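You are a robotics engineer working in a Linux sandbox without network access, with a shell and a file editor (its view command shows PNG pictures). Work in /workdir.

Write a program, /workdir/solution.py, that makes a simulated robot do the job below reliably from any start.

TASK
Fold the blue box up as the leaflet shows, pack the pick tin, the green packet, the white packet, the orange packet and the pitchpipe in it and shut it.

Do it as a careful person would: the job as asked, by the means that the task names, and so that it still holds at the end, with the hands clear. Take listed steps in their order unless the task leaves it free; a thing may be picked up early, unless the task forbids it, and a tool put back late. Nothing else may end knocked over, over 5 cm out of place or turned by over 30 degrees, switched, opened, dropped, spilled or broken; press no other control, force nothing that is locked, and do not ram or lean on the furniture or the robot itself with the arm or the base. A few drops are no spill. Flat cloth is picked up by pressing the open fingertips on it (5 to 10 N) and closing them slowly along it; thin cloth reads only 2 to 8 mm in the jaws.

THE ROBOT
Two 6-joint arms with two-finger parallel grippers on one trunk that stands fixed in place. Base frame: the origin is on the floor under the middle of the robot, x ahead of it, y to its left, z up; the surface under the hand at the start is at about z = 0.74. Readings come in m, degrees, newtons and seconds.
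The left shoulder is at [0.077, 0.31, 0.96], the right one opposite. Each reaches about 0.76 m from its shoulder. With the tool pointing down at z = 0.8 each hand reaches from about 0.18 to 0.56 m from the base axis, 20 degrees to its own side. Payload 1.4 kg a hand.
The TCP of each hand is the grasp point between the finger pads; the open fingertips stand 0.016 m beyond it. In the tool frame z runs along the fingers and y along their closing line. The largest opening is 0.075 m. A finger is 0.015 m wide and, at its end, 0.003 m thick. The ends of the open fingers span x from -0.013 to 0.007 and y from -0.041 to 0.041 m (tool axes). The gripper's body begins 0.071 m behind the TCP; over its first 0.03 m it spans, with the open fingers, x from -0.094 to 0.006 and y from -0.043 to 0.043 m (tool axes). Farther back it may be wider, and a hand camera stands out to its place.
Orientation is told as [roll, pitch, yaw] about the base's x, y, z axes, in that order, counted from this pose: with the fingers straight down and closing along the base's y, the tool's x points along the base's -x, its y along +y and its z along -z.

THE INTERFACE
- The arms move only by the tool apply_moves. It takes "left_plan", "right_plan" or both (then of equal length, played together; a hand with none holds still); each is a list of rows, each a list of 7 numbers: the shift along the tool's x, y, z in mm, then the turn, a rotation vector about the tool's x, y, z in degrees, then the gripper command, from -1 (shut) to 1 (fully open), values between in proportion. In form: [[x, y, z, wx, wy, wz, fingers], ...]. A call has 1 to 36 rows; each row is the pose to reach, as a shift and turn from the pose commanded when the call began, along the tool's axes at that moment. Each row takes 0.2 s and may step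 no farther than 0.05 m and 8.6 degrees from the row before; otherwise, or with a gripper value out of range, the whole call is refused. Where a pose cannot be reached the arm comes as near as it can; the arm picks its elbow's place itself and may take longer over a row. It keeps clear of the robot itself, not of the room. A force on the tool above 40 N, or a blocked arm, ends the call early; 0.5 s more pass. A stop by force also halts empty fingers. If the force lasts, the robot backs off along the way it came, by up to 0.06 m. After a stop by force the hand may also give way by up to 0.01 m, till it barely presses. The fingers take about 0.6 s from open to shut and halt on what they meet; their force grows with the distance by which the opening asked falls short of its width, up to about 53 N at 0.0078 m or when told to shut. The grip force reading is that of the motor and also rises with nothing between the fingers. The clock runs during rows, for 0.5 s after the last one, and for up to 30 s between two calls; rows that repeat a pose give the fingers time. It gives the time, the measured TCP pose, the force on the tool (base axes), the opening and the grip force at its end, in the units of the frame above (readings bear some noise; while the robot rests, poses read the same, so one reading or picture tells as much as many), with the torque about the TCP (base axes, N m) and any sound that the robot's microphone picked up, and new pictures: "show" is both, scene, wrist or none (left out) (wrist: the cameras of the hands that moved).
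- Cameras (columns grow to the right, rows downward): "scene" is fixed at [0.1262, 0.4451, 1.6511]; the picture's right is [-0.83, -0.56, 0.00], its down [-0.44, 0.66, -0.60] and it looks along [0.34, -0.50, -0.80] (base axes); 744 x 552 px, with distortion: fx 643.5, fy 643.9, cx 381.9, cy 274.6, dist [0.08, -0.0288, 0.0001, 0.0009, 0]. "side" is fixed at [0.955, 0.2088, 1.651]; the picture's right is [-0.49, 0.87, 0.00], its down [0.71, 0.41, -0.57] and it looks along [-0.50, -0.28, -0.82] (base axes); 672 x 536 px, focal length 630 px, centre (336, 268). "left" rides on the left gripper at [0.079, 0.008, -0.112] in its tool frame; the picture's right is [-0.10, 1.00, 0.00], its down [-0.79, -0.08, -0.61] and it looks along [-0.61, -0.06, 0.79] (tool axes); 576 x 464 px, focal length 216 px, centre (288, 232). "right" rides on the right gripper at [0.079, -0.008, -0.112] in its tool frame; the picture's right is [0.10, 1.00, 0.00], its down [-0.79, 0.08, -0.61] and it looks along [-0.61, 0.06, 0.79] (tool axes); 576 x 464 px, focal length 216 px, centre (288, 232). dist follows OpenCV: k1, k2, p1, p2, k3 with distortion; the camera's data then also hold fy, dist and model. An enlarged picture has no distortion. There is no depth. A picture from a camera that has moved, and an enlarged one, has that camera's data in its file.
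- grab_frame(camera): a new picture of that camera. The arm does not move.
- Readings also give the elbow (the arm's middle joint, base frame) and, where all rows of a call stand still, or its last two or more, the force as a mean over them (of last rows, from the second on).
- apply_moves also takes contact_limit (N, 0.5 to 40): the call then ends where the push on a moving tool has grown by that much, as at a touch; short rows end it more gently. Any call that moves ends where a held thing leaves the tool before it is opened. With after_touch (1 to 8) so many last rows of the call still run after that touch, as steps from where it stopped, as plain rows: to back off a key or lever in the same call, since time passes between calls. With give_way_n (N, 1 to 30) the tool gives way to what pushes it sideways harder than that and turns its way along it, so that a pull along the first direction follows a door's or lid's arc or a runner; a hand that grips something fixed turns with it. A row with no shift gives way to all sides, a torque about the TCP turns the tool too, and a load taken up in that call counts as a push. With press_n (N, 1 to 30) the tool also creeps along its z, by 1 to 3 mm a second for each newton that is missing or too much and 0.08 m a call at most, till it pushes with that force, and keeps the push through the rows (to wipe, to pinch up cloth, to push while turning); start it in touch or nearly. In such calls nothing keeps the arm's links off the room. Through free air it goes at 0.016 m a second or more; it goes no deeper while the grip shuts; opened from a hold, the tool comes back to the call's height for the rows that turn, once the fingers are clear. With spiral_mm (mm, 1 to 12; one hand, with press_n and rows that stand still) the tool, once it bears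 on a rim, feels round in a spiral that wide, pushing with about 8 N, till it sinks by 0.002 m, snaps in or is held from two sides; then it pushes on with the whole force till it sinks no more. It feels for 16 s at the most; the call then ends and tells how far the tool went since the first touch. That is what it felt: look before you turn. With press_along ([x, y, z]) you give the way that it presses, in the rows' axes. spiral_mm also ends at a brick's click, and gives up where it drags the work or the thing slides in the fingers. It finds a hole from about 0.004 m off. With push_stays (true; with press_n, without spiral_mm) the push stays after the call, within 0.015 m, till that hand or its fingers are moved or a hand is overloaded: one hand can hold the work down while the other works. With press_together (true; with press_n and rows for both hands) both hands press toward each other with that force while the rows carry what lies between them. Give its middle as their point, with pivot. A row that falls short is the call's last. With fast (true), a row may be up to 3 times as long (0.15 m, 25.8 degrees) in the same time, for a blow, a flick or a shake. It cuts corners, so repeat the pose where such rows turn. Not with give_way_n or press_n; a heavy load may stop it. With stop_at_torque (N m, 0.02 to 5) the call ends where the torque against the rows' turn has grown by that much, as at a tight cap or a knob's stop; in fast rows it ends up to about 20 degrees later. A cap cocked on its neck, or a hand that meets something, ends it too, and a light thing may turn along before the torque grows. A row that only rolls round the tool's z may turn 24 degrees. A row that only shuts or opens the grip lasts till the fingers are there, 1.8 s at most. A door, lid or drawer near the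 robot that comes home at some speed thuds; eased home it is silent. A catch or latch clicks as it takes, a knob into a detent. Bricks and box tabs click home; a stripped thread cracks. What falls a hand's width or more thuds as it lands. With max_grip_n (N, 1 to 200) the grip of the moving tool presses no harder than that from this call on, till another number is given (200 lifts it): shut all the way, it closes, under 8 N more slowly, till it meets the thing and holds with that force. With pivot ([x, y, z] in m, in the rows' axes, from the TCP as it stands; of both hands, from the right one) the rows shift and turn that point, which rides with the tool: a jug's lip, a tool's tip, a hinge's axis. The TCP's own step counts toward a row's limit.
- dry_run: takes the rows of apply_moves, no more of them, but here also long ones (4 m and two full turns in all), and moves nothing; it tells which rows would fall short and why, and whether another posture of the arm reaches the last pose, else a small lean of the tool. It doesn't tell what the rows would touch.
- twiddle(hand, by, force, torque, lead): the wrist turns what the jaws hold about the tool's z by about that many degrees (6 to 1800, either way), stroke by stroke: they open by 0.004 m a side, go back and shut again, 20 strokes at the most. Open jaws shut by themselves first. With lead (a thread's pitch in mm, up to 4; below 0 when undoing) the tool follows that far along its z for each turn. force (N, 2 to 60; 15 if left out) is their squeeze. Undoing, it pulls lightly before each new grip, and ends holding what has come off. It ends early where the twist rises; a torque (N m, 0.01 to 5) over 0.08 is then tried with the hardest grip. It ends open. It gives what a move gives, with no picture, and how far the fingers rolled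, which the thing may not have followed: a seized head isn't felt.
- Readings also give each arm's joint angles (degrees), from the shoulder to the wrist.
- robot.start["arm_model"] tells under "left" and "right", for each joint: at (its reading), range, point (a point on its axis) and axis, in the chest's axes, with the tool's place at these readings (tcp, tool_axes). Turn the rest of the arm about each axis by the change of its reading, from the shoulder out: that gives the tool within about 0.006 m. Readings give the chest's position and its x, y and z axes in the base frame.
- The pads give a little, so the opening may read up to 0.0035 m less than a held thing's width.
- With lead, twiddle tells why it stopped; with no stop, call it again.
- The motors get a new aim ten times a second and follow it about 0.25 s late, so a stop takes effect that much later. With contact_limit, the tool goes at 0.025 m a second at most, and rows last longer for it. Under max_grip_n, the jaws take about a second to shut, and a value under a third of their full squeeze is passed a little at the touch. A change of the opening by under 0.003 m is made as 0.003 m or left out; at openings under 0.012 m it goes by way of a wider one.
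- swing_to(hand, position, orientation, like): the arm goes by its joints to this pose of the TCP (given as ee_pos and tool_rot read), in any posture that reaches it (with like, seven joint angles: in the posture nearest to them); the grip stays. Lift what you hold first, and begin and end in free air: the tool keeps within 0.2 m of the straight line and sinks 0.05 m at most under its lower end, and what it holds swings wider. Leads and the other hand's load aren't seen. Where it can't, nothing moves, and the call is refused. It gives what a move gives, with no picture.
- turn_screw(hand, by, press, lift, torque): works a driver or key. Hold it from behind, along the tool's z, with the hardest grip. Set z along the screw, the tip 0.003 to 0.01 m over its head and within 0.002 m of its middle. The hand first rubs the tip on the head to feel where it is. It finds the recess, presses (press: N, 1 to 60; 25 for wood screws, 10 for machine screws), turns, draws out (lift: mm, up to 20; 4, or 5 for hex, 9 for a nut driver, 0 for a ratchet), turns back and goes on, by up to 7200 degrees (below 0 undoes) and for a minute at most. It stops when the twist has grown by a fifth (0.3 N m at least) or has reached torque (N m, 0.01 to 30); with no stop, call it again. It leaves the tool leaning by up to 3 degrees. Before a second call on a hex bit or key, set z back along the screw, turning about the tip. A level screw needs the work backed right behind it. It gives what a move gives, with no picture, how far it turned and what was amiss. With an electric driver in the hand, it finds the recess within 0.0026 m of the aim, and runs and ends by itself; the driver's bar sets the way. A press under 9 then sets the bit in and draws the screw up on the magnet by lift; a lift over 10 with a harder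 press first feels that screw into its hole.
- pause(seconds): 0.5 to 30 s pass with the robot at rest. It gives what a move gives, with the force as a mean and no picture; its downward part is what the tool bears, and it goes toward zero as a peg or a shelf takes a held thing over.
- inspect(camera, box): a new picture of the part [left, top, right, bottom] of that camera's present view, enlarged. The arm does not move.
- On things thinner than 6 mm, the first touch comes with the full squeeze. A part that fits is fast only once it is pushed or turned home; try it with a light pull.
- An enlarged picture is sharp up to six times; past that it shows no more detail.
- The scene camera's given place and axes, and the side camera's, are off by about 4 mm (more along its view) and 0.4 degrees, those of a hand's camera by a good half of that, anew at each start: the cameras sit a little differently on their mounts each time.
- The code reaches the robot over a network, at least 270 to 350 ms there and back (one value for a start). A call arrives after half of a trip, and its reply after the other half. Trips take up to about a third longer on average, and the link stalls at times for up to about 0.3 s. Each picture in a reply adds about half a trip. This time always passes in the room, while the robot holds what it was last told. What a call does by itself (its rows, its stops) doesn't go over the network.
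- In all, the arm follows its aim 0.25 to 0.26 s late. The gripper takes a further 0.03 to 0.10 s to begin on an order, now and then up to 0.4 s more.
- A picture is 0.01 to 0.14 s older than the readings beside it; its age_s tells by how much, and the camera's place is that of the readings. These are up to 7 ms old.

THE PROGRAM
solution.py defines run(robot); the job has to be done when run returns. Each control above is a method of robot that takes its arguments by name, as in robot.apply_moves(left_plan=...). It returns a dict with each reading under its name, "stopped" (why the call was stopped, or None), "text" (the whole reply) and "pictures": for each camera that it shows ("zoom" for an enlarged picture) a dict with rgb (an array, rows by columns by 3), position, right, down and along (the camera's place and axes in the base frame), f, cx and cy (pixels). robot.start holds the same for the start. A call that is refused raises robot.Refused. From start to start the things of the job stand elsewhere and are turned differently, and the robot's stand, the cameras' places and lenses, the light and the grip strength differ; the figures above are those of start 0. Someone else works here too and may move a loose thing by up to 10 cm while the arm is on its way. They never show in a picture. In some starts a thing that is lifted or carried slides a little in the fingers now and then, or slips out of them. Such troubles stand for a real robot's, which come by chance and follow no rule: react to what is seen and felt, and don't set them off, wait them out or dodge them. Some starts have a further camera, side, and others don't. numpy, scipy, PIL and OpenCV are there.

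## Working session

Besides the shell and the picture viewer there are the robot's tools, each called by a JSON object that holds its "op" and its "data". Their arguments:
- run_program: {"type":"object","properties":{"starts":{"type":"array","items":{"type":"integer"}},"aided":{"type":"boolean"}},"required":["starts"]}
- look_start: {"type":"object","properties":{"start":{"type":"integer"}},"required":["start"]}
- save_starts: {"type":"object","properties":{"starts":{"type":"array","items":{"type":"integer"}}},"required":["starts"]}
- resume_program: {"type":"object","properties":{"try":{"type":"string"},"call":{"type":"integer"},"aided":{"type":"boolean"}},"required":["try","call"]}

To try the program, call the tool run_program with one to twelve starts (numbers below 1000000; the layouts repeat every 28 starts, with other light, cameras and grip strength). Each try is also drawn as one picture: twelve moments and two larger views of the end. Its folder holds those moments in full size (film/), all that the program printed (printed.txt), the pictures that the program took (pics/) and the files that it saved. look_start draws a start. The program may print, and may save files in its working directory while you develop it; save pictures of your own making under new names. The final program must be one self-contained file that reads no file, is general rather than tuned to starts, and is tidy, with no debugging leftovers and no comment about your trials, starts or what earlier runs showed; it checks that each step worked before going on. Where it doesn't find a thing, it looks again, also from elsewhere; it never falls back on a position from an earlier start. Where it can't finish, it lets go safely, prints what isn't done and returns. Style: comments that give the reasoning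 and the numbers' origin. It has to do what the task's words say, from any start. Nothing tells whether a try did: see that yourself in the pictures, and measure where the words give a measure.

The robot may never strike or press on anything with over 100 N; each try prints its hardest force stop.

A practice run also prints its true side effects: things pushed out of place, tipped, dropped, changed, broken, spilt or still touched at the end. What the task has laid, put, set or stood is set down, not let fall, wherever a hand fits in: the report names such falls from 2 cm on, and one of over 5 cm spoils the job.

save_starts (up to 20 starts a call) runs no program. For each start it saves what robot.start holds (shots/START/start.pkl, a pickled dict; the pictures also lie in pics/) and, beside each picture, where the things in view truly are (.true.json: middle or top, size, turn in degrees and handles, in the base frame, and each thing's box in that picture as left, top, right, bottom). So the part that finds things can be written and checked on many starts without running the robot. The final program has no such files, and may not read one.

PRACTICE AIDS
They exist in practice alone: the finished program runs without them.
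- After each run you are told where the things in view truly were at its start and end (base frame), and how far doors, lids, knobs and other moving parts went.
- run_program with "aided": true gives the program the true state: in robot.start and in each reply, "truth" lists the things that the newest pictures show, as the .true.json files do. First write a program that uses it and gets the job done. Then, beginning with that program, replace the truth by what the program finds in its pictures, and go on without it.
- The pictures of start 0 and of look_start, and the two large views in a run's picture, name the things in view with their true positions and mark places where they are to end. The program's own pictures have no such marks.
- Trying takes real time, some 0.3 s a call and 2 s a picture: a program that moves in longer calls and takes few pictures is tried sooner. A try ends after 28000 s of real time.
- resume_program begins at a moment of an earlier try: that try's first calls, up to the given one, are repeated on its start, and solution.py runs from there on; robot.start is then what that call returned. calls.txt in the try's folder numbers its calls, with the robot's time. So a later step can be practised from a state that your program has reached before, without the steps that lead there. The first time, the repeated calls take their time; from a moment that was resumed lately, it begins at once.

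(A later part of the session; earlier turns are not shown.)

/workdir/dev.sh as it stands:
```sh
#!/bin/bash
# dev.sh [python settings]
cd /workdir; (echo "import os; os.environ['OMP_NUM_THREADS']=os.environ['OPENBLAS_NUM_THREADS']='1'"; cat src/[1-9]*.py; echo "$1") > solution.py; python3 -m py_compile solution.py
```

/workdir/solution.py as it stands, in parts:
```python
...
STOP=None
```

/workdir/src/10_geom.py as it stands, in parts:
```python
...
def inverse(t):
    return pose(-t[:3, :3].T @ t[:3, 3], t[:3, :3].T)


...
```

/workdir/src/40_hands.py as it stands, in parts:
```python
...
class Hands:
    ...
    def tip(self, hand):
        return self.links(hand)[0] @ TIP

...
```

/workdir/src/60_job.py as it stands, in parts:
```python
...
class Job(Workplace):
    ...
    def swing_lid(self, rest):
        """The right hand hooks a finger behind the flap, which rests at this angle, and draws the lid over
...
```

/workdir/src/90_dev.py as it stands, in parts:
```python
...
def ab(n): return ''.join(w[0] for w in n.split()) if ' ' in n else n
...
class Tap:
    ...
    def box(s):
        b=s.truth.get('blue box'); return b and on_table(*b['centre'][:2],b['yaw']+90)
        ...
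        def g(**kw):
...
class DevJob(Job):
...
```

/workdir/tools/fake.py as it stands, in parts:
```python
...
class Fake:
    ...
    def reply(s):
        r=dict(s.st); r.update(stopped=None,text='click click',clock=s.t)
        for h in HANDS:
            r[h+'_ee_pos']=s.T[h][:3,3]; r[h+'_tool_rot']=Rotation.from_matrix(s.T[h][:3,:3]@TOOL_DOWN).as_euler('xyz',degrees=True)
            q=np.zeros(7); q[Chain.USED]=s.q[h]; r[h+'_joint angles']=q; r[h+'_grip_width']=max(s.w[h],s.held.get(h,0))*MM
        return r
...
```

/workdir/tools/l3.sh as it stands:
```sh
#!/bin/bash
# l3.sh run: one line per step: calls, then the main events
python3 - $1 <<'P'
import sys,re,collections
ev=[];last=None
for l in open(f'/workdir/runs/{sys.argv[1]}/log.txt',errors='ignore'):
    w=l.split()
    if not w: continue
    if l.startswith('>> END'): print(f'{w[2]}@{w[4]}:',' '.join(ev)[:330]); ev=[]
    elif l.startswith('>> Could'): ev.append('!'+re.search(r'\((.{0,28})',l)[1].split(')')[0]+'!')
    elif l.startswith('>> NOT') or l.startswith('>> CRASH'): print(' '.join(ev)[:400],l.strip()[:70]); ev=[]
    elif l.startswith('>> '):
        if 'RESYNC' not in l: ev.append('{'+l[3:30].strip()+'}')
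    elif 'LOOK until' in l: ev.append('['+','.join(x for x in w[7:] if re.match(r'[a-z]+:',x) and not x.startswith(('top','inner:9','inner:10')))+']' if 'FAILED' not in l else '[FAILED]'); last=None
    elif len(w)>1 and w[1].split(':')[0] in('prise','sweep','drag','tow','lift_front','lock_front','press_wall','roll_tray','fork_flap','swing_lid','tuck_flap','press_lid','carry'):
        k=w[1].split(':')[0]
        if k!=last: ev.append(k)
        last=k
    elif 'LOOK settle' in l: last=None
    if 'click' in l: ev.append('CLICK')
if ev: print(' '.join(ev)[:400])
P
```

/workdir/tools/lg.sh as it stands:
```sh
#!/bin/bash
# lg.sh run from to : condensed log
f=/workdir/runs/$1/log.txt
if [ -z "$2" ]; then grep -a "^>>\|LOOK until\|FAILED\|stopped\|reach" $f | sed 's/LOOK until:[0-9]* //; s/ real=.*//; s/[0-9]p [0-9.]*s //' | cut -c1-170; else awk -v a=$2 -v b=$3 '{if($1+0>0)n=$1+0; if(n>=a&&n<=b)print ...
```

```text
truly, at the start (base frame, m): blue box middle [0.435, -0.084, 0.741], turned -82.0 degrees; pick tin middle [0.457, 0.164, 0.748], turned -126.0 degrees; blue box inside top [0.436, -0.083, 0.743], turned -82.0 degrees; green packet middle [0.301, 0.125, 0.749], turned -119.0 degrees; white packet middle [0.607, 0.122, 0.748], turned 132.0 degrees; orange packet middle [0.522, -0.279, 0.75], turned 145.0 degrees; pitchpipe middle [0.382, -0.339, 0.748], turned 65.0 degrees; hand brush middle [0.355, 0.385, 0.889], turned -88.0 degrees; blue box right front ear middle [0.354, -0.207, 0.741], turned to -0.0 degrees (shut 90.0, open 0.0); blue box inner wall middle [0.288, -0.105, 0.741], turned to 0.0 degrees (shut 90.0, open 0.0); blue box wall top middle [0.314, -0.102, 0.741], turned to -0.0 degrees (shut 90.0, open 0.0); blue box front wall middle [0.34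, -0.098, 0.741], turned to -0.0 degrees (shut 90.0, open 0.0); sponge middle [0.352, 0.675, 0.866]; blue box right side middle [0.451, -0.193, 0.741], turned to 0.0 degrees (shut 90.0, open 0.0); maple blank middle [0.524, 0.57, 0.862], turned -90.0 degrees; sanding block middle [0.435, 0.675, 0.865], turned -84.0 degrees
truly, at the end (base frame, m): blue box middle [0.366, -0.079, 0.741], turned -93.0 degrees; blue box inside top [0.368, -0.079, 0.743], turned -93.0 degrees; blue box right lid wing middle [0.366, -0.16, 0.772], turned to 91.8 degrees (shut 90.0, open 0.0); blue box right side middle [0.362, -0.165, 0.765], turned to 89.6 degrees (shut 90.0, open 0.0); blue box wall top middle [0.298, -0.075, 0.788], turned to 91.6 degrees (shut 90.0, open 0.0); blue box lid middle [0.374, -0.079, 0.79], turned to 91.5 degrees (shut 90.0, open 0.0); blue box lid flap middle [0.306, -0.076, 0.772], turned to 87.9 degrees (shut 90.0, open 0.0); blue box front wall middle [0.295, -0.075, 0.765], turned to 89.4 degrees (shut 90.0, open 0.0); blue box inner wall middle [0.302, -0.075, 0.765], turned to 87.6 degrees (shut 90.0, open 0.0); sponge middle [0.352, 0.675, 0.866]; hand brush middle [0.355, 0.385, 0.889], turned -88.0 degrees; blue box back wall middle [0.439, -0.082, 0.765], turned to 87.2 degrees (shut 90.0, open 0.0); blue box left lid wing middle [0.374, 0.002, 0.772], turned to 93.9 degrees (shut 90.0, open 0.0); blue box left side middle [0.371, 0.008, 0.765], turned to 89.5 degrees (shut 90.0, open 0.0); sanding block middle [0.435, 0.675, 0.865], turned -84.0 degrees; maple blank middle [0.524, 0.57, 0.862], turned -90.0 degrees
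truly, parts that move: blue box right front ear turns from 90 (shut) to 0 (open) degrees: -0 at the start, -35.7 to 155.3 on the way, 89.6 at the end; blue box inner wall turns from 90 (shut) to 0 (open) degrees: 0 at the start, 0 to 110.9 on the way, 87.6 at the end; blue box wall top turns from 90 (shut) to 0 (open) degrees: -0 at the start, -0 to 96.6 on the way, 91.6 at the end; blue box front wall turns from 90 (shut) to 0 (open) degrees: -0 at the start, -0.3 to 90.5 on the way, 89.4 at the end; blue box right side turns from 90 (shut) to 0 (open) degrees: 0 at the start, 0 to 148.7 on the way, 89.6 at the end; blue box left front ear turns from 90 (shut) to 0 (open) degrees: -0 at the start, -31.2 to 158 on the way, 89.6 at the end; blue box left side turns from 90 (shut) to 0 (open) degrees: 0 at the start, 0 to 147.6 on the way, 89.5 at the end; blue box left back ear turns from 90 (shut) to 0 (open) degrees: 0 at the start, -31.2 to 161.7 on the way, 90.6 at the end
done

start 74: the program ran to its end; ended at 102 s after 72 calls; force stops 0; side effects: none; picture: runs/093_start74/film.png
truly, at the start (base frame, m): blue box middle [0.426, -0.065, 0.741], turned -126.0 degrees; pick tin middle [0.342, 0.171, 0.748], turned -163.0 degrees; blue box inside top [0.428, -0.066, 0.743], turned -126.0 degrees; green packet middle [0.486, 0.168, 0.749], turned -6.0 degrees; white packet middle [0.607, 0.096, 0.748], turned 68.0 degrees; orange packet middle [0.31, -0.222, 0.75], turned 9.0 degrees; pitchpipe middle [0.471, -0.353, 0.748], turned 143.0 degrees; blue box inner wall middle [0.306, 0.021, 0.741], turned to 0.0 degrees (shut 90.0, open 0.0); blue box wall top middle [0.327, 0.006, 0.741], turned to -0.0 degrees (shut 90.0, open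 0.0); blue box left front ear middle [0.411, 0.081, 0.741], turned to -0.0 degrees (shut 90.0, open 0.0); blue box front wall middle [0.349, -0.01, 0.741], turned to -0.0 degrees (shut 90.0, open 0.0); blue box right front ear middle [0.283, -0.098, 0.741], turned to -0.0 degrees (shut 90.0, open 0.0); blue box right side middle [0.362, -0.155, 0.741], turned to 0.0 degrees (shut 90.0, open 0.0); hand brush middle [0.405, 0.385, 0.889], turned -88.0 degrees; blue box left side middle [0.49, 0.025, 0.741], turned to 0.0 degrees (shut 90.0, open 0.0); blue box right back ear middle [0.44, -0.21, 0.741], turned to 0.0 degrees (shut 90.0, open 0.0)
truly, at the end (base frame, m): blue box middle [0.426, -0.065, 0.741], turned -126.0 degrees; pick tin middle [0.342, 0.171, 0.748], turned -163.0 degrees; blue box inside top [0.428, -0.066, 0.743], turned -126.0 degrees; green packet middle [0.486, 0.168, 0.749], turned -6.0 degrees; white packet middle [0.607, 0.096, 0.748], turned 68.0 degrees; orange packet middle [0.31, -0.222, 0.75], turned 9.0 degrees; pitchpipe middle [0.471, -0.353, 0.748], turned 143.0 degrees; blue box right back ear middle [0.439, -0.209, 0.742], turned to 0.1 degrees (shut 90.0, open 0.0); blue box left side middle [0.49, 0.025, 0.742], turned to 0.1 degrees (shut 90.0, open 0.0); blue box back wall middle [0.504, -0.12, 0.742], turned to 0.0 degrees (shut 90.0, open 0.0); blue box right side middle [0.362, -0.155, 0.742], turned to 0.1 degrees (shut 90.0, open 0.0); blue box front wall middle [0.349, -0.009, 0.742], turned to 0.0 degrees (shut 90.0, open 0.0); blue box left front ear middle [0.411, 0.081, 0.742], turned to 0.0 degrees (shut 90.0, open 0.0); blue box right lid wing middle [0.521, -0.255, 0.742], turned to -0.0 degrees (shut 90.0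, open 0.0); blue box wall top middle [0.327, 0.006, 0.742], turned to -0.0 degrees (shut 90.0, open 0.0); blue box left back ear middle [0.567, -0.03, 0.742], turned to 0.1 degrees (shut 90.0, open 0.0)
truly, parts that move: blue box inner wall turns from 90 (shut) to 0 (open) degrees: 0 at the start, 0 to 0 on the way, 0 at the end; blue box wall top turns from 90 (shut) to 0 (open) degrees: -0 at the start, -0 to -0 on the way, -0 at the end; blue box left front ear turns from 90 (shut) to 0 (open) degrees: -0 at the start, -0 to -0 on the way, 0 at the end; blue box front wall turns from 90 (shut) to 0 (open) degrees: -0 at the start, -0 to -0 on the way, 0 at the end; blue box right front ear turns from 90 (shut) to 0 (open) degrees: -0 at the start, -0 to -0 on the way, -0 at the end; blue box right side turns from 90 (shut) to 0 (open) degrees: 0 at the start, 0 to 0.1 on the way, 0.1 at the end; blue box left side turns from 90 (shut) to 0 (open) degrees: 0 at the start, 0 to 0.1 on the way, 0.1 at the end; blue box right back ear turns from 90 (shut) to 0 (open) degrees: 0 at the start, 0 to 0.1 on the way, 0.1 at the end
NOT DONE lay_out: could not lay the blank out

start 79: the program ran to its end; ended at 870 s after 448 calls; force stops 0; side effects: none; picture: runs/093_start79/film.png
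truly, at the start (base frame, m): blue box middle [0.413, -0.06, 0.741], turned -109.0 degrees; pick tin middle [0.7, 0.147, 0.748], turned 178.0 degrees; blue box inside top [0.415, -0.06, 0.743], turned -109.0 degrees; green packet middle [0.54, 0.172, 0.749], turned 122.0 degrees; white packet middle [0.452, 0.138, 0.748], turned 118.0 degrees; orange packet middle [0.579, -0.355, 0.75], turned 67.0 degrees; pitchpipe middle [0.399, -0.309, 0.748], turned 180.0 degrees; hand brush middle [0.455, 0.385, 0.889], turned -88.0 degrees; blue box right side middle [0.378, -0.164, 0.741], turned to 0.0 degrees (shut 90.0, open 0.0); sponge middle [0.452, 0.675, 0.866]; blue box right front ear middle [0.285, -0.133, 0.741], turned to -0.0 degrees (shut 90.0, open 0.0); blue box right back ear middle [0.467, -0.194, 0.741], turned to 0.0 degrees (shut 90.0, open 0.0); blue box front wall middle [0.323, -0.029, 0.741], turned to -0.0 degrees (shut 90.0, open 0.0); blue box wall top middle [0.297, -0.02, 0.741], turned to -0.0 degrees (shut 90.0, open 0.0); blue box back wall middle [0.503, -0.09, 0.741], turned to -0.0 degrees (shut 90.0, open 0.0); sanding block middle [0.535, 0.675, 0.865], turned -84.0 degrees
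truly, at the end (base frame, m): blue box middle [0.354, -0.093, 0.741], turned -92.0 degrees; pick tin middle [0.394, -0.059, 0.751], turned 91.0 degrees; blue box inside top [0.356, -0.093, 0.743], turned -92.0 degrees; green packet middle [0.333, -0.041, 0.752], turned -3.0 degrees; white packet middle [0.329, -0.089, 0.751], turned 178.0 degrees; orange packet middle [0.325, -0.141, 0.753], turned 177.0 degrees; pitchpipe middle [0.387, -0.135, 0.751], turned 177.0 degrees; blue box right lid wing middle [0.355, -0.174, 0.77], turned to 94.4 degrees (shut 90.0, open 0.0); blue box right side middle [0.35, -0.18, 0.765], turned to 89.2 degrees (shut 90.0, open 0.0); blue box right front ear middle [0.283, -0.148, 0.765], turned to 89.6 degrees (shut 90.0, open 0.0); blue box wall top middle [0.285, -0.09, 0.789], turned to 90.1 degrees (shut 90.0, open 0.0); blue box lid middle [0.361, -0.093, 0.788], turned to 92.9 degrees (shut 90.0, open 0.0); blue box lid flap middle [0.294, -0.091, 0.769], turned to 86.7 degrees (shut 90.0, open 0.0); blue box inner wall middle [0.289, -0.09, 0.765], turned to 89.1 degrees (shut 90.0, open 0.0); blue box front wall middle [0.282, -0.09, 0.765], turned to 89.4 degrees (shut 90.0, open 0.0); blue box right back ear middle [0.42, -0.156, 0.765], turned to 89.4 degrees (shut 90.0, open 0.0)
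truly, parts that move: blue box right side turns from 90 (shut) to 0 (open) degrees: 0 at the start, 0 to 146.7 on the way, 89.2 at the end; blue box right front ear turns from 90 (shut) to 0 (open) degrees: -0 at the start, -27.9 to 159 on the way, 89.6 at the end; blue box right back ear turns from 90 (shut) to 0 (open) degrees: 0 at the start, -27.9 to 160.6 on the way, 89.4 at the end; blue box front wall turns from 90 (shut) to 0 (open) degrees: -0 at the start, -0 to 90.6 on the way, 89.4 at the end; blue box wall top turns from 90 (shut) to 0 (open) degrees: -0 at the start, -0 to 96.3 on the way, 90.1 at the end; blue box back wall turns from 90 (shut) to 0 (open) degrees: -0 at the start, -0.1 to 90.5 on the way, 87.3 at the end; blue box inner wall turns from 90 (shut) to 0 (open) degrees: -0 at the start, -0 to 110.7 on the way, 89.1 at the end; blue box left front ear turns from 90 (shut) to 0 (open) degrees: -0 at the start, -30.6 to 160.7 on the way, 89.6 at the end
done

start 82: the program ran to its end; ended at 850 s after 467 calls; force stops 0; side effects: none; picture: runs/093_start82/film.png
truly, at the start (base frame, m): blue box middle [0.417, -0.083, 0.741], turned -106.0 degrees; pick tin middle [0.369, 0.148, 0.748], turned -105.0 degrees; blue box inside top [0.418, -0.083, 0.743], turned -106.0 degrees; green packet middle [0.535, 0.084, 0.749], turned 154.0 degrees; white packet middle [0.668, 0.121, 0.748], turned 71.0 degrees; orange packet middle [0.514, -0.405, 0.75], turned -177.0 degrees; pitchpipe middle [0.604, -0.322, 0.748], turned 39.0 degrees; sponge middle [0.452, 0.625, 0.866]; hand brush middle [0.455, 0.335, 0.889], turned -88.0 degrees; blue box right side middle [0.386, -0.189, 0.741], turned to 0.0 degrees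 (shut 90.0, open 0.0); blue box right front ear middle [0.292, -0.161, 0.741], turned to -0.0 degrees (shut 90.0, open 0.0); sanding block middle [0.535, 0.625, 0.865], turned -84.0 degrees; blue box right back ear middle [0.477, -0.215, 0.741], turned to 0.0 degrees (shut 90.0, open 0.0); blue box front wall middle [0.325, -0.056, 0.741], turned to -0.0 degrees (shut 90.0, open 0.0); blue box wall top middle [0.299, -0.049, 0.741], turned to -0.0 degrees (shut 90.0, open 0.0); blue box inner wall middle [0.274, -0.041, 0.741], turned to -0.0 degrees (shut 90.0, open 0.0)
truly, at the end (base frame, m): blue box inside top [0.358, -0.113, 0.743], turned -92.0 degrees; blue box right lid wing middle [0.357, -0.194, 0.771], turned to 91.9 degrees (shut 90.0, open 0.0); blue box right side middle [0.353, -0.2, 0.765], turned to 89.5 degrees (shut 90.0, open 0.0); blue box wall top middle [0.287, -0.111, 0.788], turned to 92.6 degrees (shut 90.0, open 0.0); blue box lid middle [0.363, -0.113, 0.788], turned to 92.7 degrees (shut 90.0, open 0.0); blue box lid flap middle [0.296, -0.111, 0.769], turned to 86.9 degrees (shut 90.0, open 0.0); blue box front wall middle [0.284, -0.111, 0.765], turned to 89.4 degrees (shut 90.0, open 0.0); blue box inner wall middle [0.291, -0.111, 0.765], turned to 86.6 degrees (shut 90.0, open 0.0); blue box back wall middle [0.429, -0.115, 0.765], turned to 87.3 degrees (shut 90.0, open 0.0); blue box left lid wing middle [0.362, -0.033, 0.771], turned to 97.5 degrees (shut 90.0, open 0.0); sponge middle [0.452, 0.625, 0.866]; blue box left side middle [0.359, -0.026, 0.765], turned to 89.5 degrees (shut 90.0, open 0.0); blue box left back ear middle [0.426, -0.055, 0.765], turned to 89.4 degrees (shut 90.0, open 0.0); hand brush middle [0.455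, 0.335, 0.889], turned -88.0 degrees
truly, parts that move: blue box right side turns from 90 (shut) to 0 (open) degrees: 0 at the start, -1.2 to 152.6 on the way, 89.5 at the end; blue box right front ear turns from 90 (shut) to 0 (open) degrees: -0 at the start, -50.8 to 155.4 on the way, 89.6 at the end; blue box right back ear turns from 90 (shut) to 0 (open) degrees: 0 at the start, -50.8 to 162 on the way, 89.4 at the end; blue box front wall turns from 90 (shut) to 0 (open) degrees: -0 at the start, -0 to 90.5 on the way, 89.4 at the end; blue box wall top turns from 90 (shut) to 0 (open) degrees: -0 at the start, -0 to 94.6 on the way, 92.6 at the end; blue box inner wall turns from 90 (shut) to 0 (open) degrees: -0 at the start, -0 to 103.4 on the way, 86.6 at the end; blue box back wall turns from 90 (shut) to 0 (open) degrees: -0 at the start, -0.1 to 90.5 on the way, 87.3 at the end; blue box right lid wing turns from 90 (shut) to 0 (open) degrees: 0 at the start, 0 to 159.9 on the way, 91.9 at the end
done

start 83: the program ran to its end; ended at 516 s after 261 calls; force stops 1, the hardest at 42 N; side effects: spares box front is still touched; spares box inner is still touched; spares box left side is still touched; spares box right side is still touched; picture: runs/093_start83/film.png
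truly, at the start (base frame, m): blue box middle [0.339, -0.17, 0.741], turned -110.0 degrees; pick tin middle [0.481, 0.092, 0.748], turned -95.0 degrees; blue box inside top [0.341, -0.17, 0.743], turned -110.0 degrees; green packet middle [0.257, 0.094, 0.749], turned -136.0 degrees; white packet middle [0.392, 0.116, 0.748], turned -97.0 degrees; orange packet middle [0.252, -0.343, 0.75], turned 57.0 degrees; pitchpipe middle [0.489, -0.418, 0.748], turned 145.0 degrees; blue box right side middle [0.301, -0.273, 0.741], turned to 0.0 degrees (shut 90.0, open 0.0); blue box left front ear middle [0.286, -0.033, 0.741], turned to -0.0 degrees (shut 90.0, open 0.0); blue box right front ear middle [0.209, -0.239, 0.741], turned to -0.0 degrees (shut 90.0, open 0.0); blue box right back ear middle [0.389, -0.306, 0.741], turned to 0.0 degrees (shut 90.0, open 0.0); blue box left side middle [0.377, -0.067, 0.741], turned to 0.0 degrees (shut 90.0, open 0.0); hand brush middle [0.355, 0.285, 0.889], turned -88.0 degrees; blue box wall top middle [0.225, -0.127, 0.741], turned to -0.0 degrees (shut 90.0, open 0.0); blue box front wall middle [0.25, -0.137, 0.741], turned to -0.0 degrees (shut 90.0, open 0.0); blue box inner wall middle [0.2, -0.118, 0.741], turned to -0.0 degrees (shut 90.0, open 0.0)
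truly, at the end (base frame, m): blue box middle [0.425, -0.166, 0.891], turned -100.0 degrees; pick tin middle [0.481, 0.092, 0.748], turned -95.0 degrees; blue box inside top [0.427, -0.166, 0.891], turned -100.0 degrees; green packet middle [0.257, 0.094, 0.749], turned -136.0 degrees; white packet middle [0.392, 0.116, 0.748], turned -97.0 degrees; orange packet middle [0.252, -0.343, 0.75], turned 57.0 degrees; pitchpipe middle [0.489, -0.418, 0.748], turned 145.0 degrees; blue box right front ear middle [0.37, -0.212, 0.951], turned to 89.5 degrees (shut 90.0, open 0.0); blue box left side middle [0.453, -0.08, 0.906], turned to 86.7 degrees (shut 90.0, open 0.0); blue box right side middle [0.422, -0.253, 0.917], turned to 86.7 degrees (shut 90.0, open 0.0); blue box inner wall middle [0.392, -0.156, 0.947], turned to 110.4 degrees (shut 90.0, open 0.0); blue box front wall middle [0.377, -0.153, 0.948], turned to 89.1 degrees (shut 90.0, open 0.0); blue box wall top middle [0.392, -0.155, 0.969], turned to 46.1 degrees (shut 90.0, open 0.0); blue box left back ear middle [0.506, -0.119, 0.874], turned to 89.4 degrees (shut 90.0, open 0.0); blue box right back ear middle [0.484, -0.239, 0.882], turned to 90.6 degrees (shut 90.0, open 0.0); blue box back wall middle [0.506, -0.183, 0.843], turned to -0.2 degrees (shut 90.0, open 0.0)
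truly, parts that move: blue box right side turns from 90 (shut) to 0 (open) degrees: 0 at the start, -0.1 to 147.1 on the way, 86.7 at the end; blue box left front ear turns from 90 (shut) to 0 (open) degrees: -0 at the start, -29.3 to 156.1 on the way, 89.4 at the end; blue box right front ear turns from 90 (shut) to 0 (open) degrees: -0 at the start, -29.1 to 159.2 on the way, 89.5 at the end; blue box right back ear turns from 90 (shut) to 0 (open) degrees: 0 at the start, -29 to 161.4 on the way, 90.6 at the end; blue box left side turns from 90 (shut) to 0 (open) degrees: 0 at the start, -0.1 to 147.2 on the way, 86.7 at the end; blue box wall top turns from 90 (shut) to 0 (open) degrees: -0 at the start, -0 to 94 on the way, 46.1 at the end; blue box front wall turns from 90 (shut) to 0 (open) degrees: -0 at the start, -0 to 90.6 on the way, 89.1 at the end; blue box inner wall turns from 90 (shut) to 0 (open) degrees: -0 at the start, -0 to 123.8 on the way, 110.4 at the end
NOT DONE build_front: stopped in row 9 (left hand): the force on the tool passed its limit at 42 N (the readings are from after the stop); the commanded pose is now the measured one

start 64: the program ran to its end; ended at 935 s after 508 calls; force stops 0; side effects: none; picture: runs/093_start64/film.png
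truly, at the start (base frame, m): blue box middle [0.445, -0.22, 0.741], turned -75.0 degrees; pick tin middle [0.447, -0.022, 0.748], turned -144.0 degrees; blue box inside top [0.446, -0.22, 0.743], turned -75.0 degrees; green packet middle [0.557, 0.037, 0.749], turned 130.0 degrees; white packet middle [0.331, 0.101, 0.748], turned -179.0 degrees; orange packet middle [0.3, -0.411, 0.75], turned -69.0 degrees; pitchpipe middle [0.588, -0.419, 0.748], turned 169.0 degrees; hand brush middle [0.405, 0.285, 0.889], turned -88.0 degrees; sponge middle [0.402, 0.575, 0.866]; sanding block middle [0.485, 0.575, 0.865], turned -84.0 degrees; maple blank middle [0.574, 0.47, 0.862], turned -90.0 degrees; blue box right front ear middle [0.379, -0.352, 0.741], turned to -0.0 degrees (shut 90.0, open 0.0); blue box front wall middle [0.353, -0.245, 0.741], turned to -0.0 degrees (shut 90.0, open 0.0); blue box wall top middle [0.327, -0.252, 0.741], turned to -0.0 degrees (shut 90.0, open 0.0); blue box inner wall middle [0.301, -0.259, 0.741], turned to 0.0 degrees (shut 90.0, open 0.0); blue box right side middle [0.474, -0.327, 0.741], turned to 0.0 degrees (shut 90.0, open 0.0)
truly, at the end (base frame, m): blue box middle [0.336, -0.14, 0.741], turned -95.0 degrees; blue box inside top [0.337, -0.14, 0.743], turned -95.0 degrees; blue box right lid wing middle [0.333, -0.222, 0.772], turned to 88.9 degrees (shut 90.0, open 0.0); blue box right side middle [0.328, -0.226, 0.765], turned to 89.6 degrees (shut 90.0, open 0.0); sponge middle [0.402, 0.575, 0.866]; blue box wall top middle [0.267, -0.134, 0.789], turned to 90.5 degrees (shut 90.0, open 0.0); blue box lid middle [0.343, -0.14, 0.789], turned to 91.9 degrees (shut 90.0, open 0.0); blue box lid flap middle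 [0.276, -0.135, 0.771], turned to 87.5 degrees (shut 90.0, open 0.0); blue box inner wall middle [0.271, -0.134, 0.765], turned to 88.6 degrees (shut 90.0, open 0.0); blue box front wall middle [0.264, -0.134, 0.765], turned to 89.4 degrees (shut 90.0, open 0.0); blue box back wall middle [0.408, -0.146, 0.765], turned to 87.3 degrees (shut 90.0, open 0.0); sanding block middle [0.485, 0.575, 0.865], turned -84.0 degrees; blue box left lid wing middle [0.346, -0.061, 0.772], turned to 97.9 degrees (shut 90.0, open 0.0); blue box left side middle [0.343, -0.053, 0.765], turned to 89.2 degrees (shut 90.0, open 0.0); hand brush middle [0.405, 0.285, 0.889], turned -88.0 degrees
truly, parts that move: blue box right front ear turns from 90 (shut) to 0 (open) degrees: -0 at the start, -42.6 to 153.8 on the way, 89.6 at the end; blue box front wall turns from 90 (shut) to 0 (open) degrees: -0 at the start, -0 to 90.6 on the way, 89.4 at the end; blue box wall top turns from 90 (shut) to 0 (open) degrees: -0 at the start, -0 to 94.8 on the way, 90.5 at the end; blue box inner wall turns from 90 (shut) to 0 (open) degrees: 0 at the start, 0 to 111.1 on the way, 88.6 at the end; blue box right side turns from 90 (shut) to 0 (open) degrees: 0 at the start, 0 to 150.4 on the way, 89.6 at the end; blue box left front ear turns from 90 (shut) to 0 (open) degrees: -0 at the start, -48.5 to 158.3 on the way, 89.6 at the end; blue box left side turns from 90 (shut) to 0 (open) degrees: 0 at the start, -0.1 to 152 on the way, 89.2 at the end; blue box back wall turns from 90 (shut) to 0 (open) degrees: -0 at the start, -0.2 to 90.5 on the way, 87.3 at the end
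done
```

```bash
cd /workdir && for s in 58 69 74; do echo == $s; grep -a "^>> \|SURVEY" runs/093_start$s/log.txt | cut -c1-200 | uniq -c | head -8; done; for s in 68 83; do echo == $s; tools/l3.sh 093_start$s; done
```

```text
== 58
      1 SURVEY table [ 293. -482.] 1.0 box [ 457.  -173.2] -30 bias [ 2.4 -4.2] pick :(2,1)-1 green:(3,0)0 white:(2,-2)-3 orang:(-3,1)2 pitch:(-2,-3)0 off {'left': ([-0. ,  0.7, -1.3,  2.9,  2.8, -0.2]), 'rig
      1 >> END survey call 30 t=53 real=83 cpu=8
      1 >> Could not lay the blank out (the pick tin is not to be seen); looking again.
      4 >> Could not lay the blank out (the right hand does not reach [ 0.3 -0.3  1. ]); looking again.
      1 >> NOT DONE lay_out: could not lay the blank out
== 69
      1 >> NOSIDE
      1 SURVEY table [ 253. -533.] 0.5 box [ 424.5 -218.8] -12 bias [-9.8 -4.2] pick :(3,2)1 green:(3,3)2 white:(3,1)0 orang:(1,-0)2 pitch:(-2,-0)0 off {'left': ([ 0.1,  0.3, -0.3, -1.2,  1.4, -0.5]), 'right'
      1 >> END survey call 23 t=47 real=70 cpu=6
      5 >> Could not lay the blank out (the right hand does not reach [ 0.3 -0.4  1. ]); looking again.
      1 >> NOT DONE lay_out: could not lay the blank out
== 74
      1 SURVEY table [ 247. -436.] 0.0 box [435.  -67.2] -36 bias [-8.6 -3.5] pick :(0,1)1 green:(2,2)0 white:(1,2)-2 orang:(2,-2)-3 pitch:(3,-1)0 off {'left': ([ 0.9, -2.4,  3.2, -5.3, -0.4,  3.3]), 'right':
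      1 >> END survey call 34 t=55 real=82 cpu=8
      5 >> Could not lay the blank out (the left hand does not reach [0.1 0.5 1. ]); looking again.
      1 >> NOT DONE lay_out: could not lay the blank out
== 68
survey@30: {NOSIDE}
lay_out@152: carry drag drag drag carry drag drag []
raise_sides@199: prise [ls:20(20)] sweep [ls:84(84),lfe:-13(-13),lbe:-14(-13)] prise [rs:17(18)] sweep [rs:83(83),rfe:-11(-12),rbe:-12(-11)]
turn_ears@255: [ls:80(79),lfe:90(91)] [ls:84(85),lbe:91(90)] [rs:79(80),rfe:90(91)] [rs:84(84),rbe:93(92)]
build_front@278: lift_front lock_front CLICK [front:88(91),ls:89(89),rs:89(88)]
crease_back@290: roll_tray [floor:-0(0),front:81(91),back:37(37)]
fold_flap@306: fork_flap [back:6(37),flap:57(57)]
fold_wings@344: sweep [front:84(91),lw:17(17)] sweep [front:84(91),lw:97(97)] sweep [front:84(91),rw:90(90)]
pack@449: carry [lbe:87(71)] carry [front:82(91)] carry [front:81(91)] carry [] carry [] carry [] carry []
swing_lid !the lid has not come along! [back:8(10),lid:1(-0)] swing_lid !the lid has not come along! [back:8(10),lid:1(-0)] swing_lid !the lid has not come along! [back:8(10),lid:1(-0)] swing_lid !the lid has not come along! [back:9(10),lid:1(-0)] swing_lid !the lid has not come along! [back:9(10),lid:1(-0)] >> NOT DONE shut: could not shut the lid
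== 83
survey@35: 
lay_out@84: drag drag drag []
raise_sides@139: prise [ls:22(20)] sweep [ls:83(84),lfe:-12(-12),lbe:-13(-12)] prise [rs:15(16)] sweep [rs:83(84),rfe:-12(-12),rbe:-13(-12)]
turn_ears@203: [ls:79(79),lfe:89(89)] [ls:84(85),lbe:91(91)] [rs:79(80),rfe:90(90)] [rs:84(84),rbe:93(92)]
lift_front lock_front !out of reach! [front:50(50),inner:45(34),ls:85(85),rs:84(84)] tow lock_front !out of reach! [FAILED] >> NOT DONE build_front: stopped in row 9 (left hand): the force on th
```

```bash
cd /workdir && tools/lg.sh 093_start83 204 262 200 | grep -av "LOOK [^u]" | cut -c1-230; echo; tools/lg.sh 093_start68 449 470 200
```

```text
204 roll_front:1732 l(5,92,71)w34F(-4,4,0) r(-175,-44,100)w0F(-1,-1,-1) box(-2,-4,2)-0/0 
209 roll_front:1734 l(6,89,16)w34F(1,0,1) box(-3,-5,2)-0/0 
210 roll_front:1735 l(5,86,6)w2F(4,-3,7) r(-176,-44,100)w0F(-1,-1,0) box(-3,-6,1)-0/0 ls:89 
211 lift_front:1773 l(8,87,10)w2F(-7,6,1) r(-185,-45,6)w0F(0,0,2) box(-3,-6,6)-0/3 back:3 
212 lift_front:1774 r(-174,-46,7)w0F(0,-1,2) box(-1,-6,6)-0/3 
213 lift_front:1775 l(6,87,3)w2F(-2,4,17) r(-172,-47,7)w0F(0,1,-1) box(-1,-6,2)-0/0 inner:2 top:3 front:5 back:0 
214 lift_front:1776 l(6,86,3)w2F(-1,3,16) r(-129,-49,74)w0F(-5,-2,1) box(0,-6,1)1/0 inner:10 top:11 front:44 
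215 lift_front:1781 l(6,86,3)w2F(0,0,18) r(-60,-48,19)w30F(-2,0,4) box(-2,-6,1)-0/0 inner:53 front:88 top:94 rs:90 
216 lock_front:1790 l(6,86,3)w2F(0,0,17) r(-61,-49,12)w27F(-2,0,5) box(-2,-6,1)-0/0 inner:64 lfe:90 right hand out of reach, approached as far as the arm can: row 5 (row 5: the arm would meet the othe
>> Could not lock the front wall (out of reach); looking again.
217 let_go:1157 l(8,87,6)w18F(0,-1,0) box(-2,-6,1)-0/0 left hand out of reach, approached as far as the arm can: row 1 (row 1: the arm can't take that pose
218 let_go:1157 l(8,87,6)w18F(0,-1,0) r(-60,-49,11)w43F(-2,1,3) box(-6,-6,1)-2/0 inner:52 top:86 
219 rise:1025 l(-55,140,97)w18F(0,-1,-1) box(-23,29,2)15/0 ls:85 lfe:88 inner:34 top:53 front:50 rfe:88 rs:84 
>> 220 RESYNC left confirm_aim:1039
224 LOOK until:1171 4p 16.5s 997/893 e(-5,-5)-0.1 s(-27,30)14 front:50(50) top:44(53) inner:45(34) ls:85(85) rs:84(84)
225 reach_for_box:1468 r(0,-91,73)w43F(0,1,1) box(-5,-5,2)-0/0 
226 reach_for_box:1468 r(-0,-91,72)w43F(0,1,2) box(-5,-5,2)-0/0 
230 tow:1524 r(-2,-89,17)w2F(-2,-1,0) box(-4,-10,2)-1/0 rs:90 
231 tow:1526 r(-3,-86,16)w2F(3,2,1) box(-4,-4,2)-0/0 
232 tow:1527 r(-0,-92,69)w44F(1,1,-2) box(-4,-4,1)-0/0 rs:84 
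236 roll_front:1732 l(-19,115,106)w34F(6,-5,-1) box(-3,-5,1)-0/0 
237 roll_front:1732 l(3,95,67)w34F(3,-4,-1) r(-175,-47,99)w0F(-1,0,1) box(-3,-5,1)-0/0 
242 roll_front:1734 l(4,91,16)w34F(-4,4,2) box(-3,-5,1)-0/0 
243 roll_front:1735 l(4,86,4)w2F(-4,5,8) r(-176,-49,99)w0F(0,0,1) box(-3,-6,1)-0/0 ls:89 
244 roll_front:1742 l(4,87,2)w2F(-3,3,15) r(-82,-53,47)w71F(-1,1,4) box(-3,-6,1)-0/0 
245 roll_front:1743 l(4,87,2)w2F(-1,1,16) r(-60,-52,31)w43F(-2,-1,10) box(-3,-6,1)-0/0 inner:124 top:4 front:82 rs:90 
246 lock_front:1790 l(4,87,2)w2F(-1,2,17) r(-63,-52,9)w28F(-3,0,2) box(-3,-5,1)-0/0 inner:111 front:89 top:46 rs:87 right hand out of reach, approached as far as the arm can: row 6 (row 6: the arm wou
>> Could not lock the front wall (out of reach); looking again.
247 let_go:1157 l(5,91,6)w18F(1,0,2) r(-64,-53,9)w28F(-3,-1,2) box(-3,-7,1)-1/0 ls:87 
248 let_go:1157 l(5,90,6)w18F(1,1,1) r(-61,-52,9)w44F(0,1,1) box(-4,-8,1)-1/0 inner:93 front:85 top:40 
249 rise:1025 l(-32,101,116)w19F(0,-6,8) box(-30,2,144)9/31 ls:92 inner:97 top:33 
>> 250 RESYNC left confirm_aim:1039
>> 251 RESYNC right confirm_aim:1039
256 until:1171 box(-22,-22,150)-13/19 ls:88 rfe:90 inner:121 front:91 top:58 back:-2 stopped in row 9 (left hand): the force on the tool passed its limit at 42 N (the readings are from 
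256 LOOK until:1171 4p 28.1s FAILED e(-22,-22)-13.3 s(-1,1)0 front:90(91) top:80(58) inner:98(121) ls:90(88) rs:90(87)
>> NOT DONE build_front: stopped in row 9 (left hand): the force on the tool passed its limit at 42 N (the readings are from after the stop); the commanded pose is now the measured one
257 let_go:1157 box(-7,-46,143)-20/18 left hand out of reach, approached as far as the arm can: row 1 (row 1: the arm can't take that pose
258 let_go:1157 box(-15,-39,131)-19/28 inner:106 front:88 top:47 back:1 
259 rise:1025 box(-14,-32,154)-9/29 inner:111 back:-0 
>> 260 RESYNC left confirm_aim:1039
>> 261 RESYNC right confirm_aim:1039

449 LOOK until:1171 2p 0.2s 328/308 e(25,8)1.0 s(-4,-1)-1
>> END pack call 449 t=872 real=1123 cpu=54
450 swing_lid:2022 r(258,-40,103)w0F(9,3,-1) box(25,8,1)1/0 
451 swing_lid:2022 l(-68,55,82)w0F(-1,-1,2) r(284,-30,93)w0F(6,3,-1) box(25,8,1)1/0 
454 LOOK swing_lid:2022 3p 0.3s 684/627 e(24,8)0.9 s(-3,-1)-1
455 swing_lid:2023 l(-67,54,52)w0F(-2,2,6) r(290,-30,48)w0F(2,2,0) box(24,8,1)1/0 
456 swing_lid:2026 box(24,8,1)1/0 
457 swing_lid:2027 l(-77,123,76)w0F(2,-3,-2) box(23,7,1)1/0 
458 swing_lid:2028 r(-58,-29,115)w0F(0,0,2) box(23,7,1)1/0 
461 LOOK swing_lid:2029 3p 1.8s 692/640 e(26,7)1.2 s(-5,0)-1 inner:97(89) back:9(10) lid:1(-0) flap:55(57) lfe:85(91)
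>> Could not shut the lid (the lid has not come along); looking again.
462 let_go:1157 l(-77,123,76)w16F(1,-1,-2) box(26,7,1)1/0 
463 let_go:1157 r(-56,-32,113)w16F(0,-1,-1) box(26,7,1)1/0 
464 rise:1025 box(26,7,1)1/0 
467 LOOK until:1171 3p 2.1s 778/729 e(25,7)1.2 s(-4,-0)-1 inner:96(89) back:8(10) lid:1(-0)
468 swing_lid:2022 l(-69,56,80)w0F(-1,2,2) r(288,-28,95)w0F(-3,-1,1) box(25,7,1)1/0 
```

```bash
cd /workdir && tools/lg.sh 093_start58 30 60 200; sed -n '/^class Chain/,/^def read_pose/p' src/10_geom.py | head -70
```

```text
30 survey:1235 l(-0,38,64)w0F(9,-3,-1) r(63,-70,64)w0F(1,0,-3) box(2,-4,2)-0/0 
SURVEY table [ 293. -482.] 1.0 box [ 457.  -173.2] -30 bias [ 2.4 -4.2] pick :(2,1)-1 green:(3,0)0 white:(2,-2)-3 orang:(-3,1)2 pitch:(-2,-3)0 off {'left': ([-0. ,  0.7, -1.3,  2.9,  2.8, -0.2]), 'rig
>> END survey call 30 t=53 real=83 cpu=8
31 carry:1373 box(0,0,2)-0/0 
32 carry:1373 box(0,0,2)-0/0 
33 carry:1373 r(-6,193,60)w60F(-3,-5,1) box(0,0,2)-0/0 
36 LOCATE carry:1374 3p pick :(2,-3)5 moved 4
37 carry:1379 r(-6,196,50)w60F(-1,-2,1) box(0,0,2)-0/0 
38 carry:1380 r(-7,197,11)w60F(0,1,3) box(0,0,2)-0/0 
39 carry:1381 r(-7,199,11)w42F(-1,0,3) box(0,0,2)-0/0 
40 carry:1387 r(-8,196,21)w42F(3,7,-3) box(0,0,2)-0/0 
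41 carry:1388 r(-119,267,23)w42F(-2,-9,0) box(0,0,2)-0/0 
42 carry:1396 r(-118,267,12)w42F(-3,-7,7) box(0,0,2)-0/0 
43 carry:1399 r(-117,265,13)w49F(-3,-8,8) box(0,0,2)-0/0 
44 carry:1400 r(-116,267,55)w50F(1,1,-2) box(0,0,2)-0/0 
48 look_in:1318 r(28,-9,87)w75F(-3,-2,0) box(0,0,2)-0/0 
52 locate:1309 box(1,-0,2)-0/0 
57 locate:1309 box(1,-0,2)-0/0 
class Chain:
    """One arm's kinematics, from robot.start['arm_model'] (its third joint is a dummy)."""
    USED = [0, 1, 3, 4, 5, 6]

    def __init__(self, start, hand):
        model = start['arm_model'][hand]
        chest = pose(start['chest position'], np.array(start['chest axes']).T)
        self.at = np.array(model['at'])[self.USED]
        self.low, self.high = np.array(model['range'])[self.USED].T
        # The elbow is straight at 14 degrees, and near that the arm neither follows its rows nor gives
        # way to a touch. Keeping it bent by 20 more costs only 8 mm of reach.
        self.low[2] = 34
        self.points = apply(chest, np.array(model['point'])[self.USED])
        self.axes = unit(np.array(model['axis'])[self.USED] @ chest[:3, :3].T)
        axes = Rotation.from_matrix(np.array(model['tool_axes']).T).as_matrix()
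        self.tool = chest @ pose(model['tcp'], axes)
        # A joint's motion is the exponential of its twist, which Rodrigues' formula gives.
        self.twists = np.zeros((6, 4, 4))
        self.twists[:, :3, :3] = np.cross(np.eye(3), self.axes[:, None])
        self.twists[:, :3, 3] = np.cross(self.points, self.axes)

    def forward(self, q):
        """The tool's pose, and a point and the direction of each joint's axis."""
        angles = np.radians(q - self.at)[:, None, None]
        turns = np.eye(4) + np.sin(angles) * self.twists + (1 - np.cos(angles)) * (self.twists @ self.twists)
        links = np.array(list(itertools.accumulate(turns, np.matmul)))
        points = (links[:, :3, :3] @ self.points[..., None])[..., 0] + links[:, :3, 3]
        return links[-1] @ self.tool, points, (links[:, :3, :3] @ self.axes[..., None])[..., 0]

    def guess(self, goal):
        """A posture near the one for this pose: the arm turned toward it, the wrist rolled."""
        toward = goal[:3, 3] - 0.2 * goal[:3, 2] - self.points[0]
        swing = math.degrees(math.atan2(toward[1], toward[0]))
        yaw = math.degrees(math.atan2(-goal[0, 1], goal[1, 1]))
        mirror = np.sign(self.axes[0, 2])  # the left arm counts these two joints the other way
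        return np.array([mirror * swing, 35, 110, 10, 90, mirror * np.clip(wrap(swing - yaw), -110, 110)])

    def solve(self, goal, q, margin=2.0):
        """Joint angles for a pose by damped least squares, and whether they reach it."""
        q = np.array(q, float)
        for _ in range(20):
            t, points, axes = self.forward(q)
            turn = np.radians(vec_rot(goal[:3, :3] @ t[:3, :3].T))
            error = np.r_[goal[:3, 3] - t[:3, 3], 0.2 * turn]
            if np.linalg.norm(error) < 1e-4:
                return q, True
            jac = np.vstack([np.cross(axes, t[:3, 3] - points).T, 0.2 * axes.T])
            step = np.degrees(np.linalg.solve(jac.T @ jac + 1e-5 * np.eye(6), jac.T @ error))
            step *= min(1.0, 25 / np.abs(step).max())
            q = np.clip(q + step, self.low + margin, self.high - margin)
        return q, False
```

```bash
cd /workdir && grep -a "^21[67] \|^246 " runs/093_start83/log.txt | cut -c100-400; grep -a -A3 "^216\b" runs/093_start83/calls.txt | cut -c1-700 | head -5; grep -a "SURVEY" runs/093_start83/log.txt runs/093_start68/log.txt | cut -c1-420; cat tools/ov.py | head -40
```

```text
 right hand out of reach, approached as far as the arm can: row 5 (row 5: the arm would meet the othe
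 the arm can: row 1 (row 1: the arm can't take that pose
:89 top:46 rs:87 right hand out of reach, approached as far as the arm can: row 6 (row 6: the arm would meet the othe
216 392.5 s apply_moves
217 394.6 s apply_moves
218 396.3 s apply_moves
219 399.1 s apply_moves
runs/093_start83/log.txt:SURVEY table [ 190. -529.] 0.5 box [ 334.4 -164.6] -20 bias [ 5.8 -2.6] pick :(5,-3)11 green:(1,1)4 white:(2,-3)1 orang:(-2,0)-3 pitch:(-1,-5)0 off {'left': ([-1.5, -0.2,  1.4,  2.6, -0.9, -0.6]), 'right': ([-0.6, -1.1,  1.4, -1. , -3.5,  1.7])} m [([0.1, 0.1, 3.8]), ([ 1.4, -2.5, -1.3])]
runs/093_start68/log.txt:SURVEY table [ 224. -436.] -0.5 box [483.9 -70.3] -168 bias [-13.9  -2.5] pick :(-5,-2)1 green:(-3,-1)2 white:(-5,1)-3 orang:(5,-0)5 pitch:(3,-4)0 off {'left': ([ 1.5, -0.5,  0.9,  0.9,  1.1, -2. ]), 'right': ([-0.9, -0.4,  1.4,  2.4, -0.9,  0.7])} m [([-2. ,  2.4, -3. ]), ([-1.4,  1.3, -5. ])]
exec(open('/workdir/tools/dumps.py').read())
ims=[]; R=float(os.environ.get('R',1)); S=int(os.environ.get('S',400))
for n in sys.argv[2:]:
    d,W,views=load(f'/workdir/runs/{sys.argv[1]}/look{n}.pkl'); row=[]
    c=apply(W.box.frame,eval(os.environ.get('C','[0.06,0,0.01]')))
    for v in views[-4:]:
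        k=2; im=overlay(v,W.box,k) if not os.environ.get('RAW') else cv2.resize(v.rgb[:,:,::-1],None,fx=k,fy=k,interpolation=cv2.INTER_CUBIC); x,y=v.project(c)*k; r=(150 if v.joints is None else 230)*k*R; h=S/2
        M=np.float32([[h/r,0,h-x*h/r],[0,h/r,h-y*h/r]]); row.append(cv2.warpAffine(np.ascontiguousarray(im),M,(S,S),flags=cv2.INTER_AREA))
    ims.append(row)
m=max(map(len,ims)); cv2.imwrite('/workdir/v/a.png',np.vstack([np.hstack(r+[np.zeros((S,S,3),np.uint8)]*(m-len(r))) for r in ims]))
```

```bash
cd /workdir && tools/lg.sh 093_start68 345 364 200; ls runs/093_start68/look4[5-6]*; RAW=1 S=450 C='[0.07,0,0.02]' R=0.7 python3 tools/ov.py 093_start68 454 >/dev/null; sed -n '/^THINGS/,/^FREE/p' src/20_box.py; grep -n "FREE_FLOOR" src/20_box.py
```

```text
345 carry:1373 l(-70,234,55)w75F(-1,0,-1) box(25,8,1)1/0 
347 LOCATE carry:1374 2p pick :(24,-0)0 moved 2
348 carry:1379 l(-73,235,45)w75F(0,0,2) box(25,8,1)1/0 
349 carry:1380 l(-73,235,6)w75F(0,0,2) box(25,8,1)1/0 
350 carry:1381 l(-72,235,6)w57F(-2,1,1) box(25,8,1)1/0 
351 carry:1387 l(-73,235,61)w57F(0,0,-3) box(25,8,1)1/0 
352 carry:1388 l(40,36,66)w57F(-3,4,0) box(25,8,1)1/0 
353 carry:1396 l(37,37,9)w57F(-4,4,3) box(25,8,1)1/0 lbe:74 
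354 carry:1399 l(37,38,7)w65F(3,-2,-1) box(26,9,3)1/1 lbe:71 back:10 
355 carry:1400 l(38,37,77)w65F(0,0,-2) box(26,9,1)1/0 
356 look_in:1318 l(29,7,90)w75F(-6,4,0) box(26,9,1)1/0 
358 LOCATE carry:1401 2p pick :(25,5)-1 moved 4
360 LOOK until:1171 2p 0.2s 296/274 e(24,6)1.4 s(-1,-2)-0 lbe:87(71)
361 carry:1373 box(24,6,1)1/0 
362 carry:1373 box(24,6,1)1/0 
363 carry:1373 r(5,279,59)w74F(-2,-4,0) box(24,6,1)1/0 
runs/093_start68/look454.pkl
runs/093_start68/look461.pkl
runs/093_start68/look467.pkl
THINGS = [
    Thing('pick tin', 'red', (58, 42, 17), (38, 37, 90), 4.5),
    Thing('green packet', 'green', (56, 36, 18), (-22, 49, 0)),
    Thing('white packet', 'white', (62, 26, 17), (-21, 1, 0)),
    Thing('orange packet', 'orange', (48, 38, 20), (-26, -48, 0)),
    Thing('pitchpipe', 'black', (52, 52, 17), (33, -40, 0), 2.5, round=True),
]
146:FREE_FLOOR = np.array([(-58.5, -76.5), (66.5, 76.5)])
```

View /workdir/v/a.png

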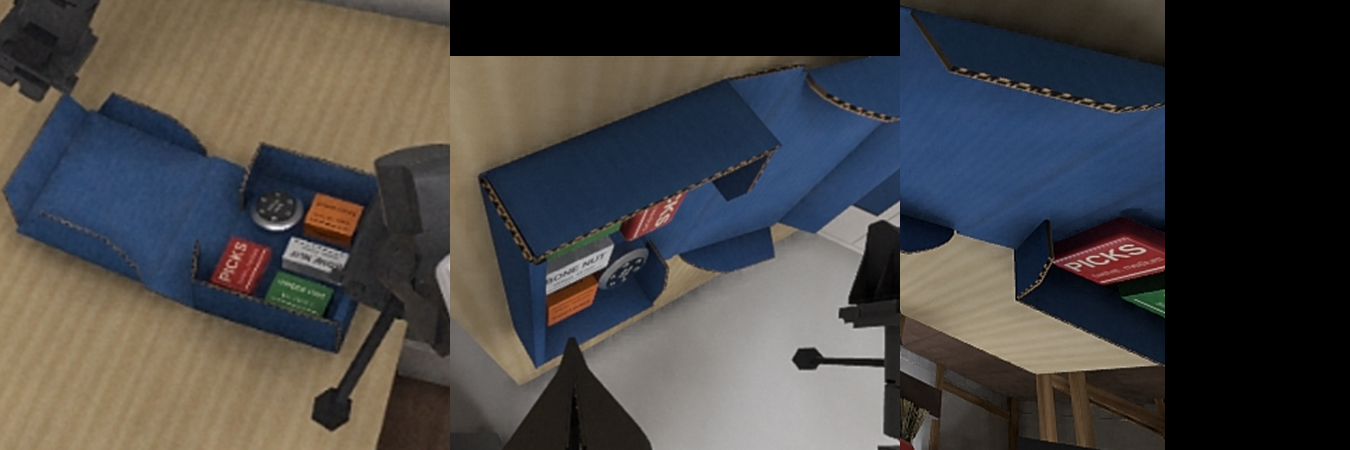

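```bash
cd /workdir && ls exp | tail -3; cat exp/x40.py | head -20; cat > exp/x41.py <<'EOF'
def exp(s):
    T=s.hands.robot; g=s.go; k=[0]
    def go(step=30,turn=8,dwell=0.0,grip=None,holding=False,frame=None,**ways):
        if len(ways.get('right',[]))==9:
            for t in ways['right']:
                g(step,right=[t]); r=T.grab_frame(camera='side'); cv2.imwrite(f'sw{k[0]}.png',np.asarray(r['pictures']['side']['rgb'])[:,:,::-1]); k[0]+=1
                LOG.write(f"   {(inverse(s.box.frame)@s.hands.tip('right'))[:3,3]*1000} {s.hands.reply['right_ft_force']} { {ab(a):round(b) for a,b in T.seen.items() if a in('back','lid','flap','left back ear','left wing')} }\n")
        else: g(step,turn,dwell,grip,holding,frame,**ways)
    s.go=go
    s.swing_lid(57)
DevJob.exp=exp; DevJob.steps=lambda s:[s.exp]*20; STOP='exp'
EOF
./dev.sh "$(cat exp/x41.py)"
```

```text
x6.py
x7.py
x8.py
def exp(s):
    R=s.hands.robot; k=s.__dict__.setdefault('k',0); s.k+=1
    if k>=1: raise Trouble('end')
    def pic():
        p=R.grab_frame(camera='left')['pictures']['left']; return np.float32(np.asarray(p['rgb'])[:220,120:460].mean(-1)),p
    for rep in range(4):
        s.travel_alone(left=Tip((37,36,79),(-18,0),width=66))
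        s.travel_alone(left=Tip((28,8,88),(5,5),width=OPEN))
        if rep>=2: s.hands.grip('left',OPEN)
        e0=s.hands.reply['left_ee_pos']; R.grab_frame(camera='scene')
        a,pa=pic(); b,pb=pic(); c,pc=pic(); r=R.pause(seconds=1); d,pd=pic()
        print(rep,[np.round(cv2.phaseCorrelate(x,d)[0],1) for x in(a,b,c)],[p['age_s'] for p in(pa,pb,pc)],[np.round(np.subtract(p['position'],pd['position'])*1000,1) for p in(pa,pb,pc)],np.subtract(e0,r['left_ee_pos'])*1000)
DevJob.exp=exp; DevJob.steps=lambda s:[s.exp]*20; STOP='exp'
```

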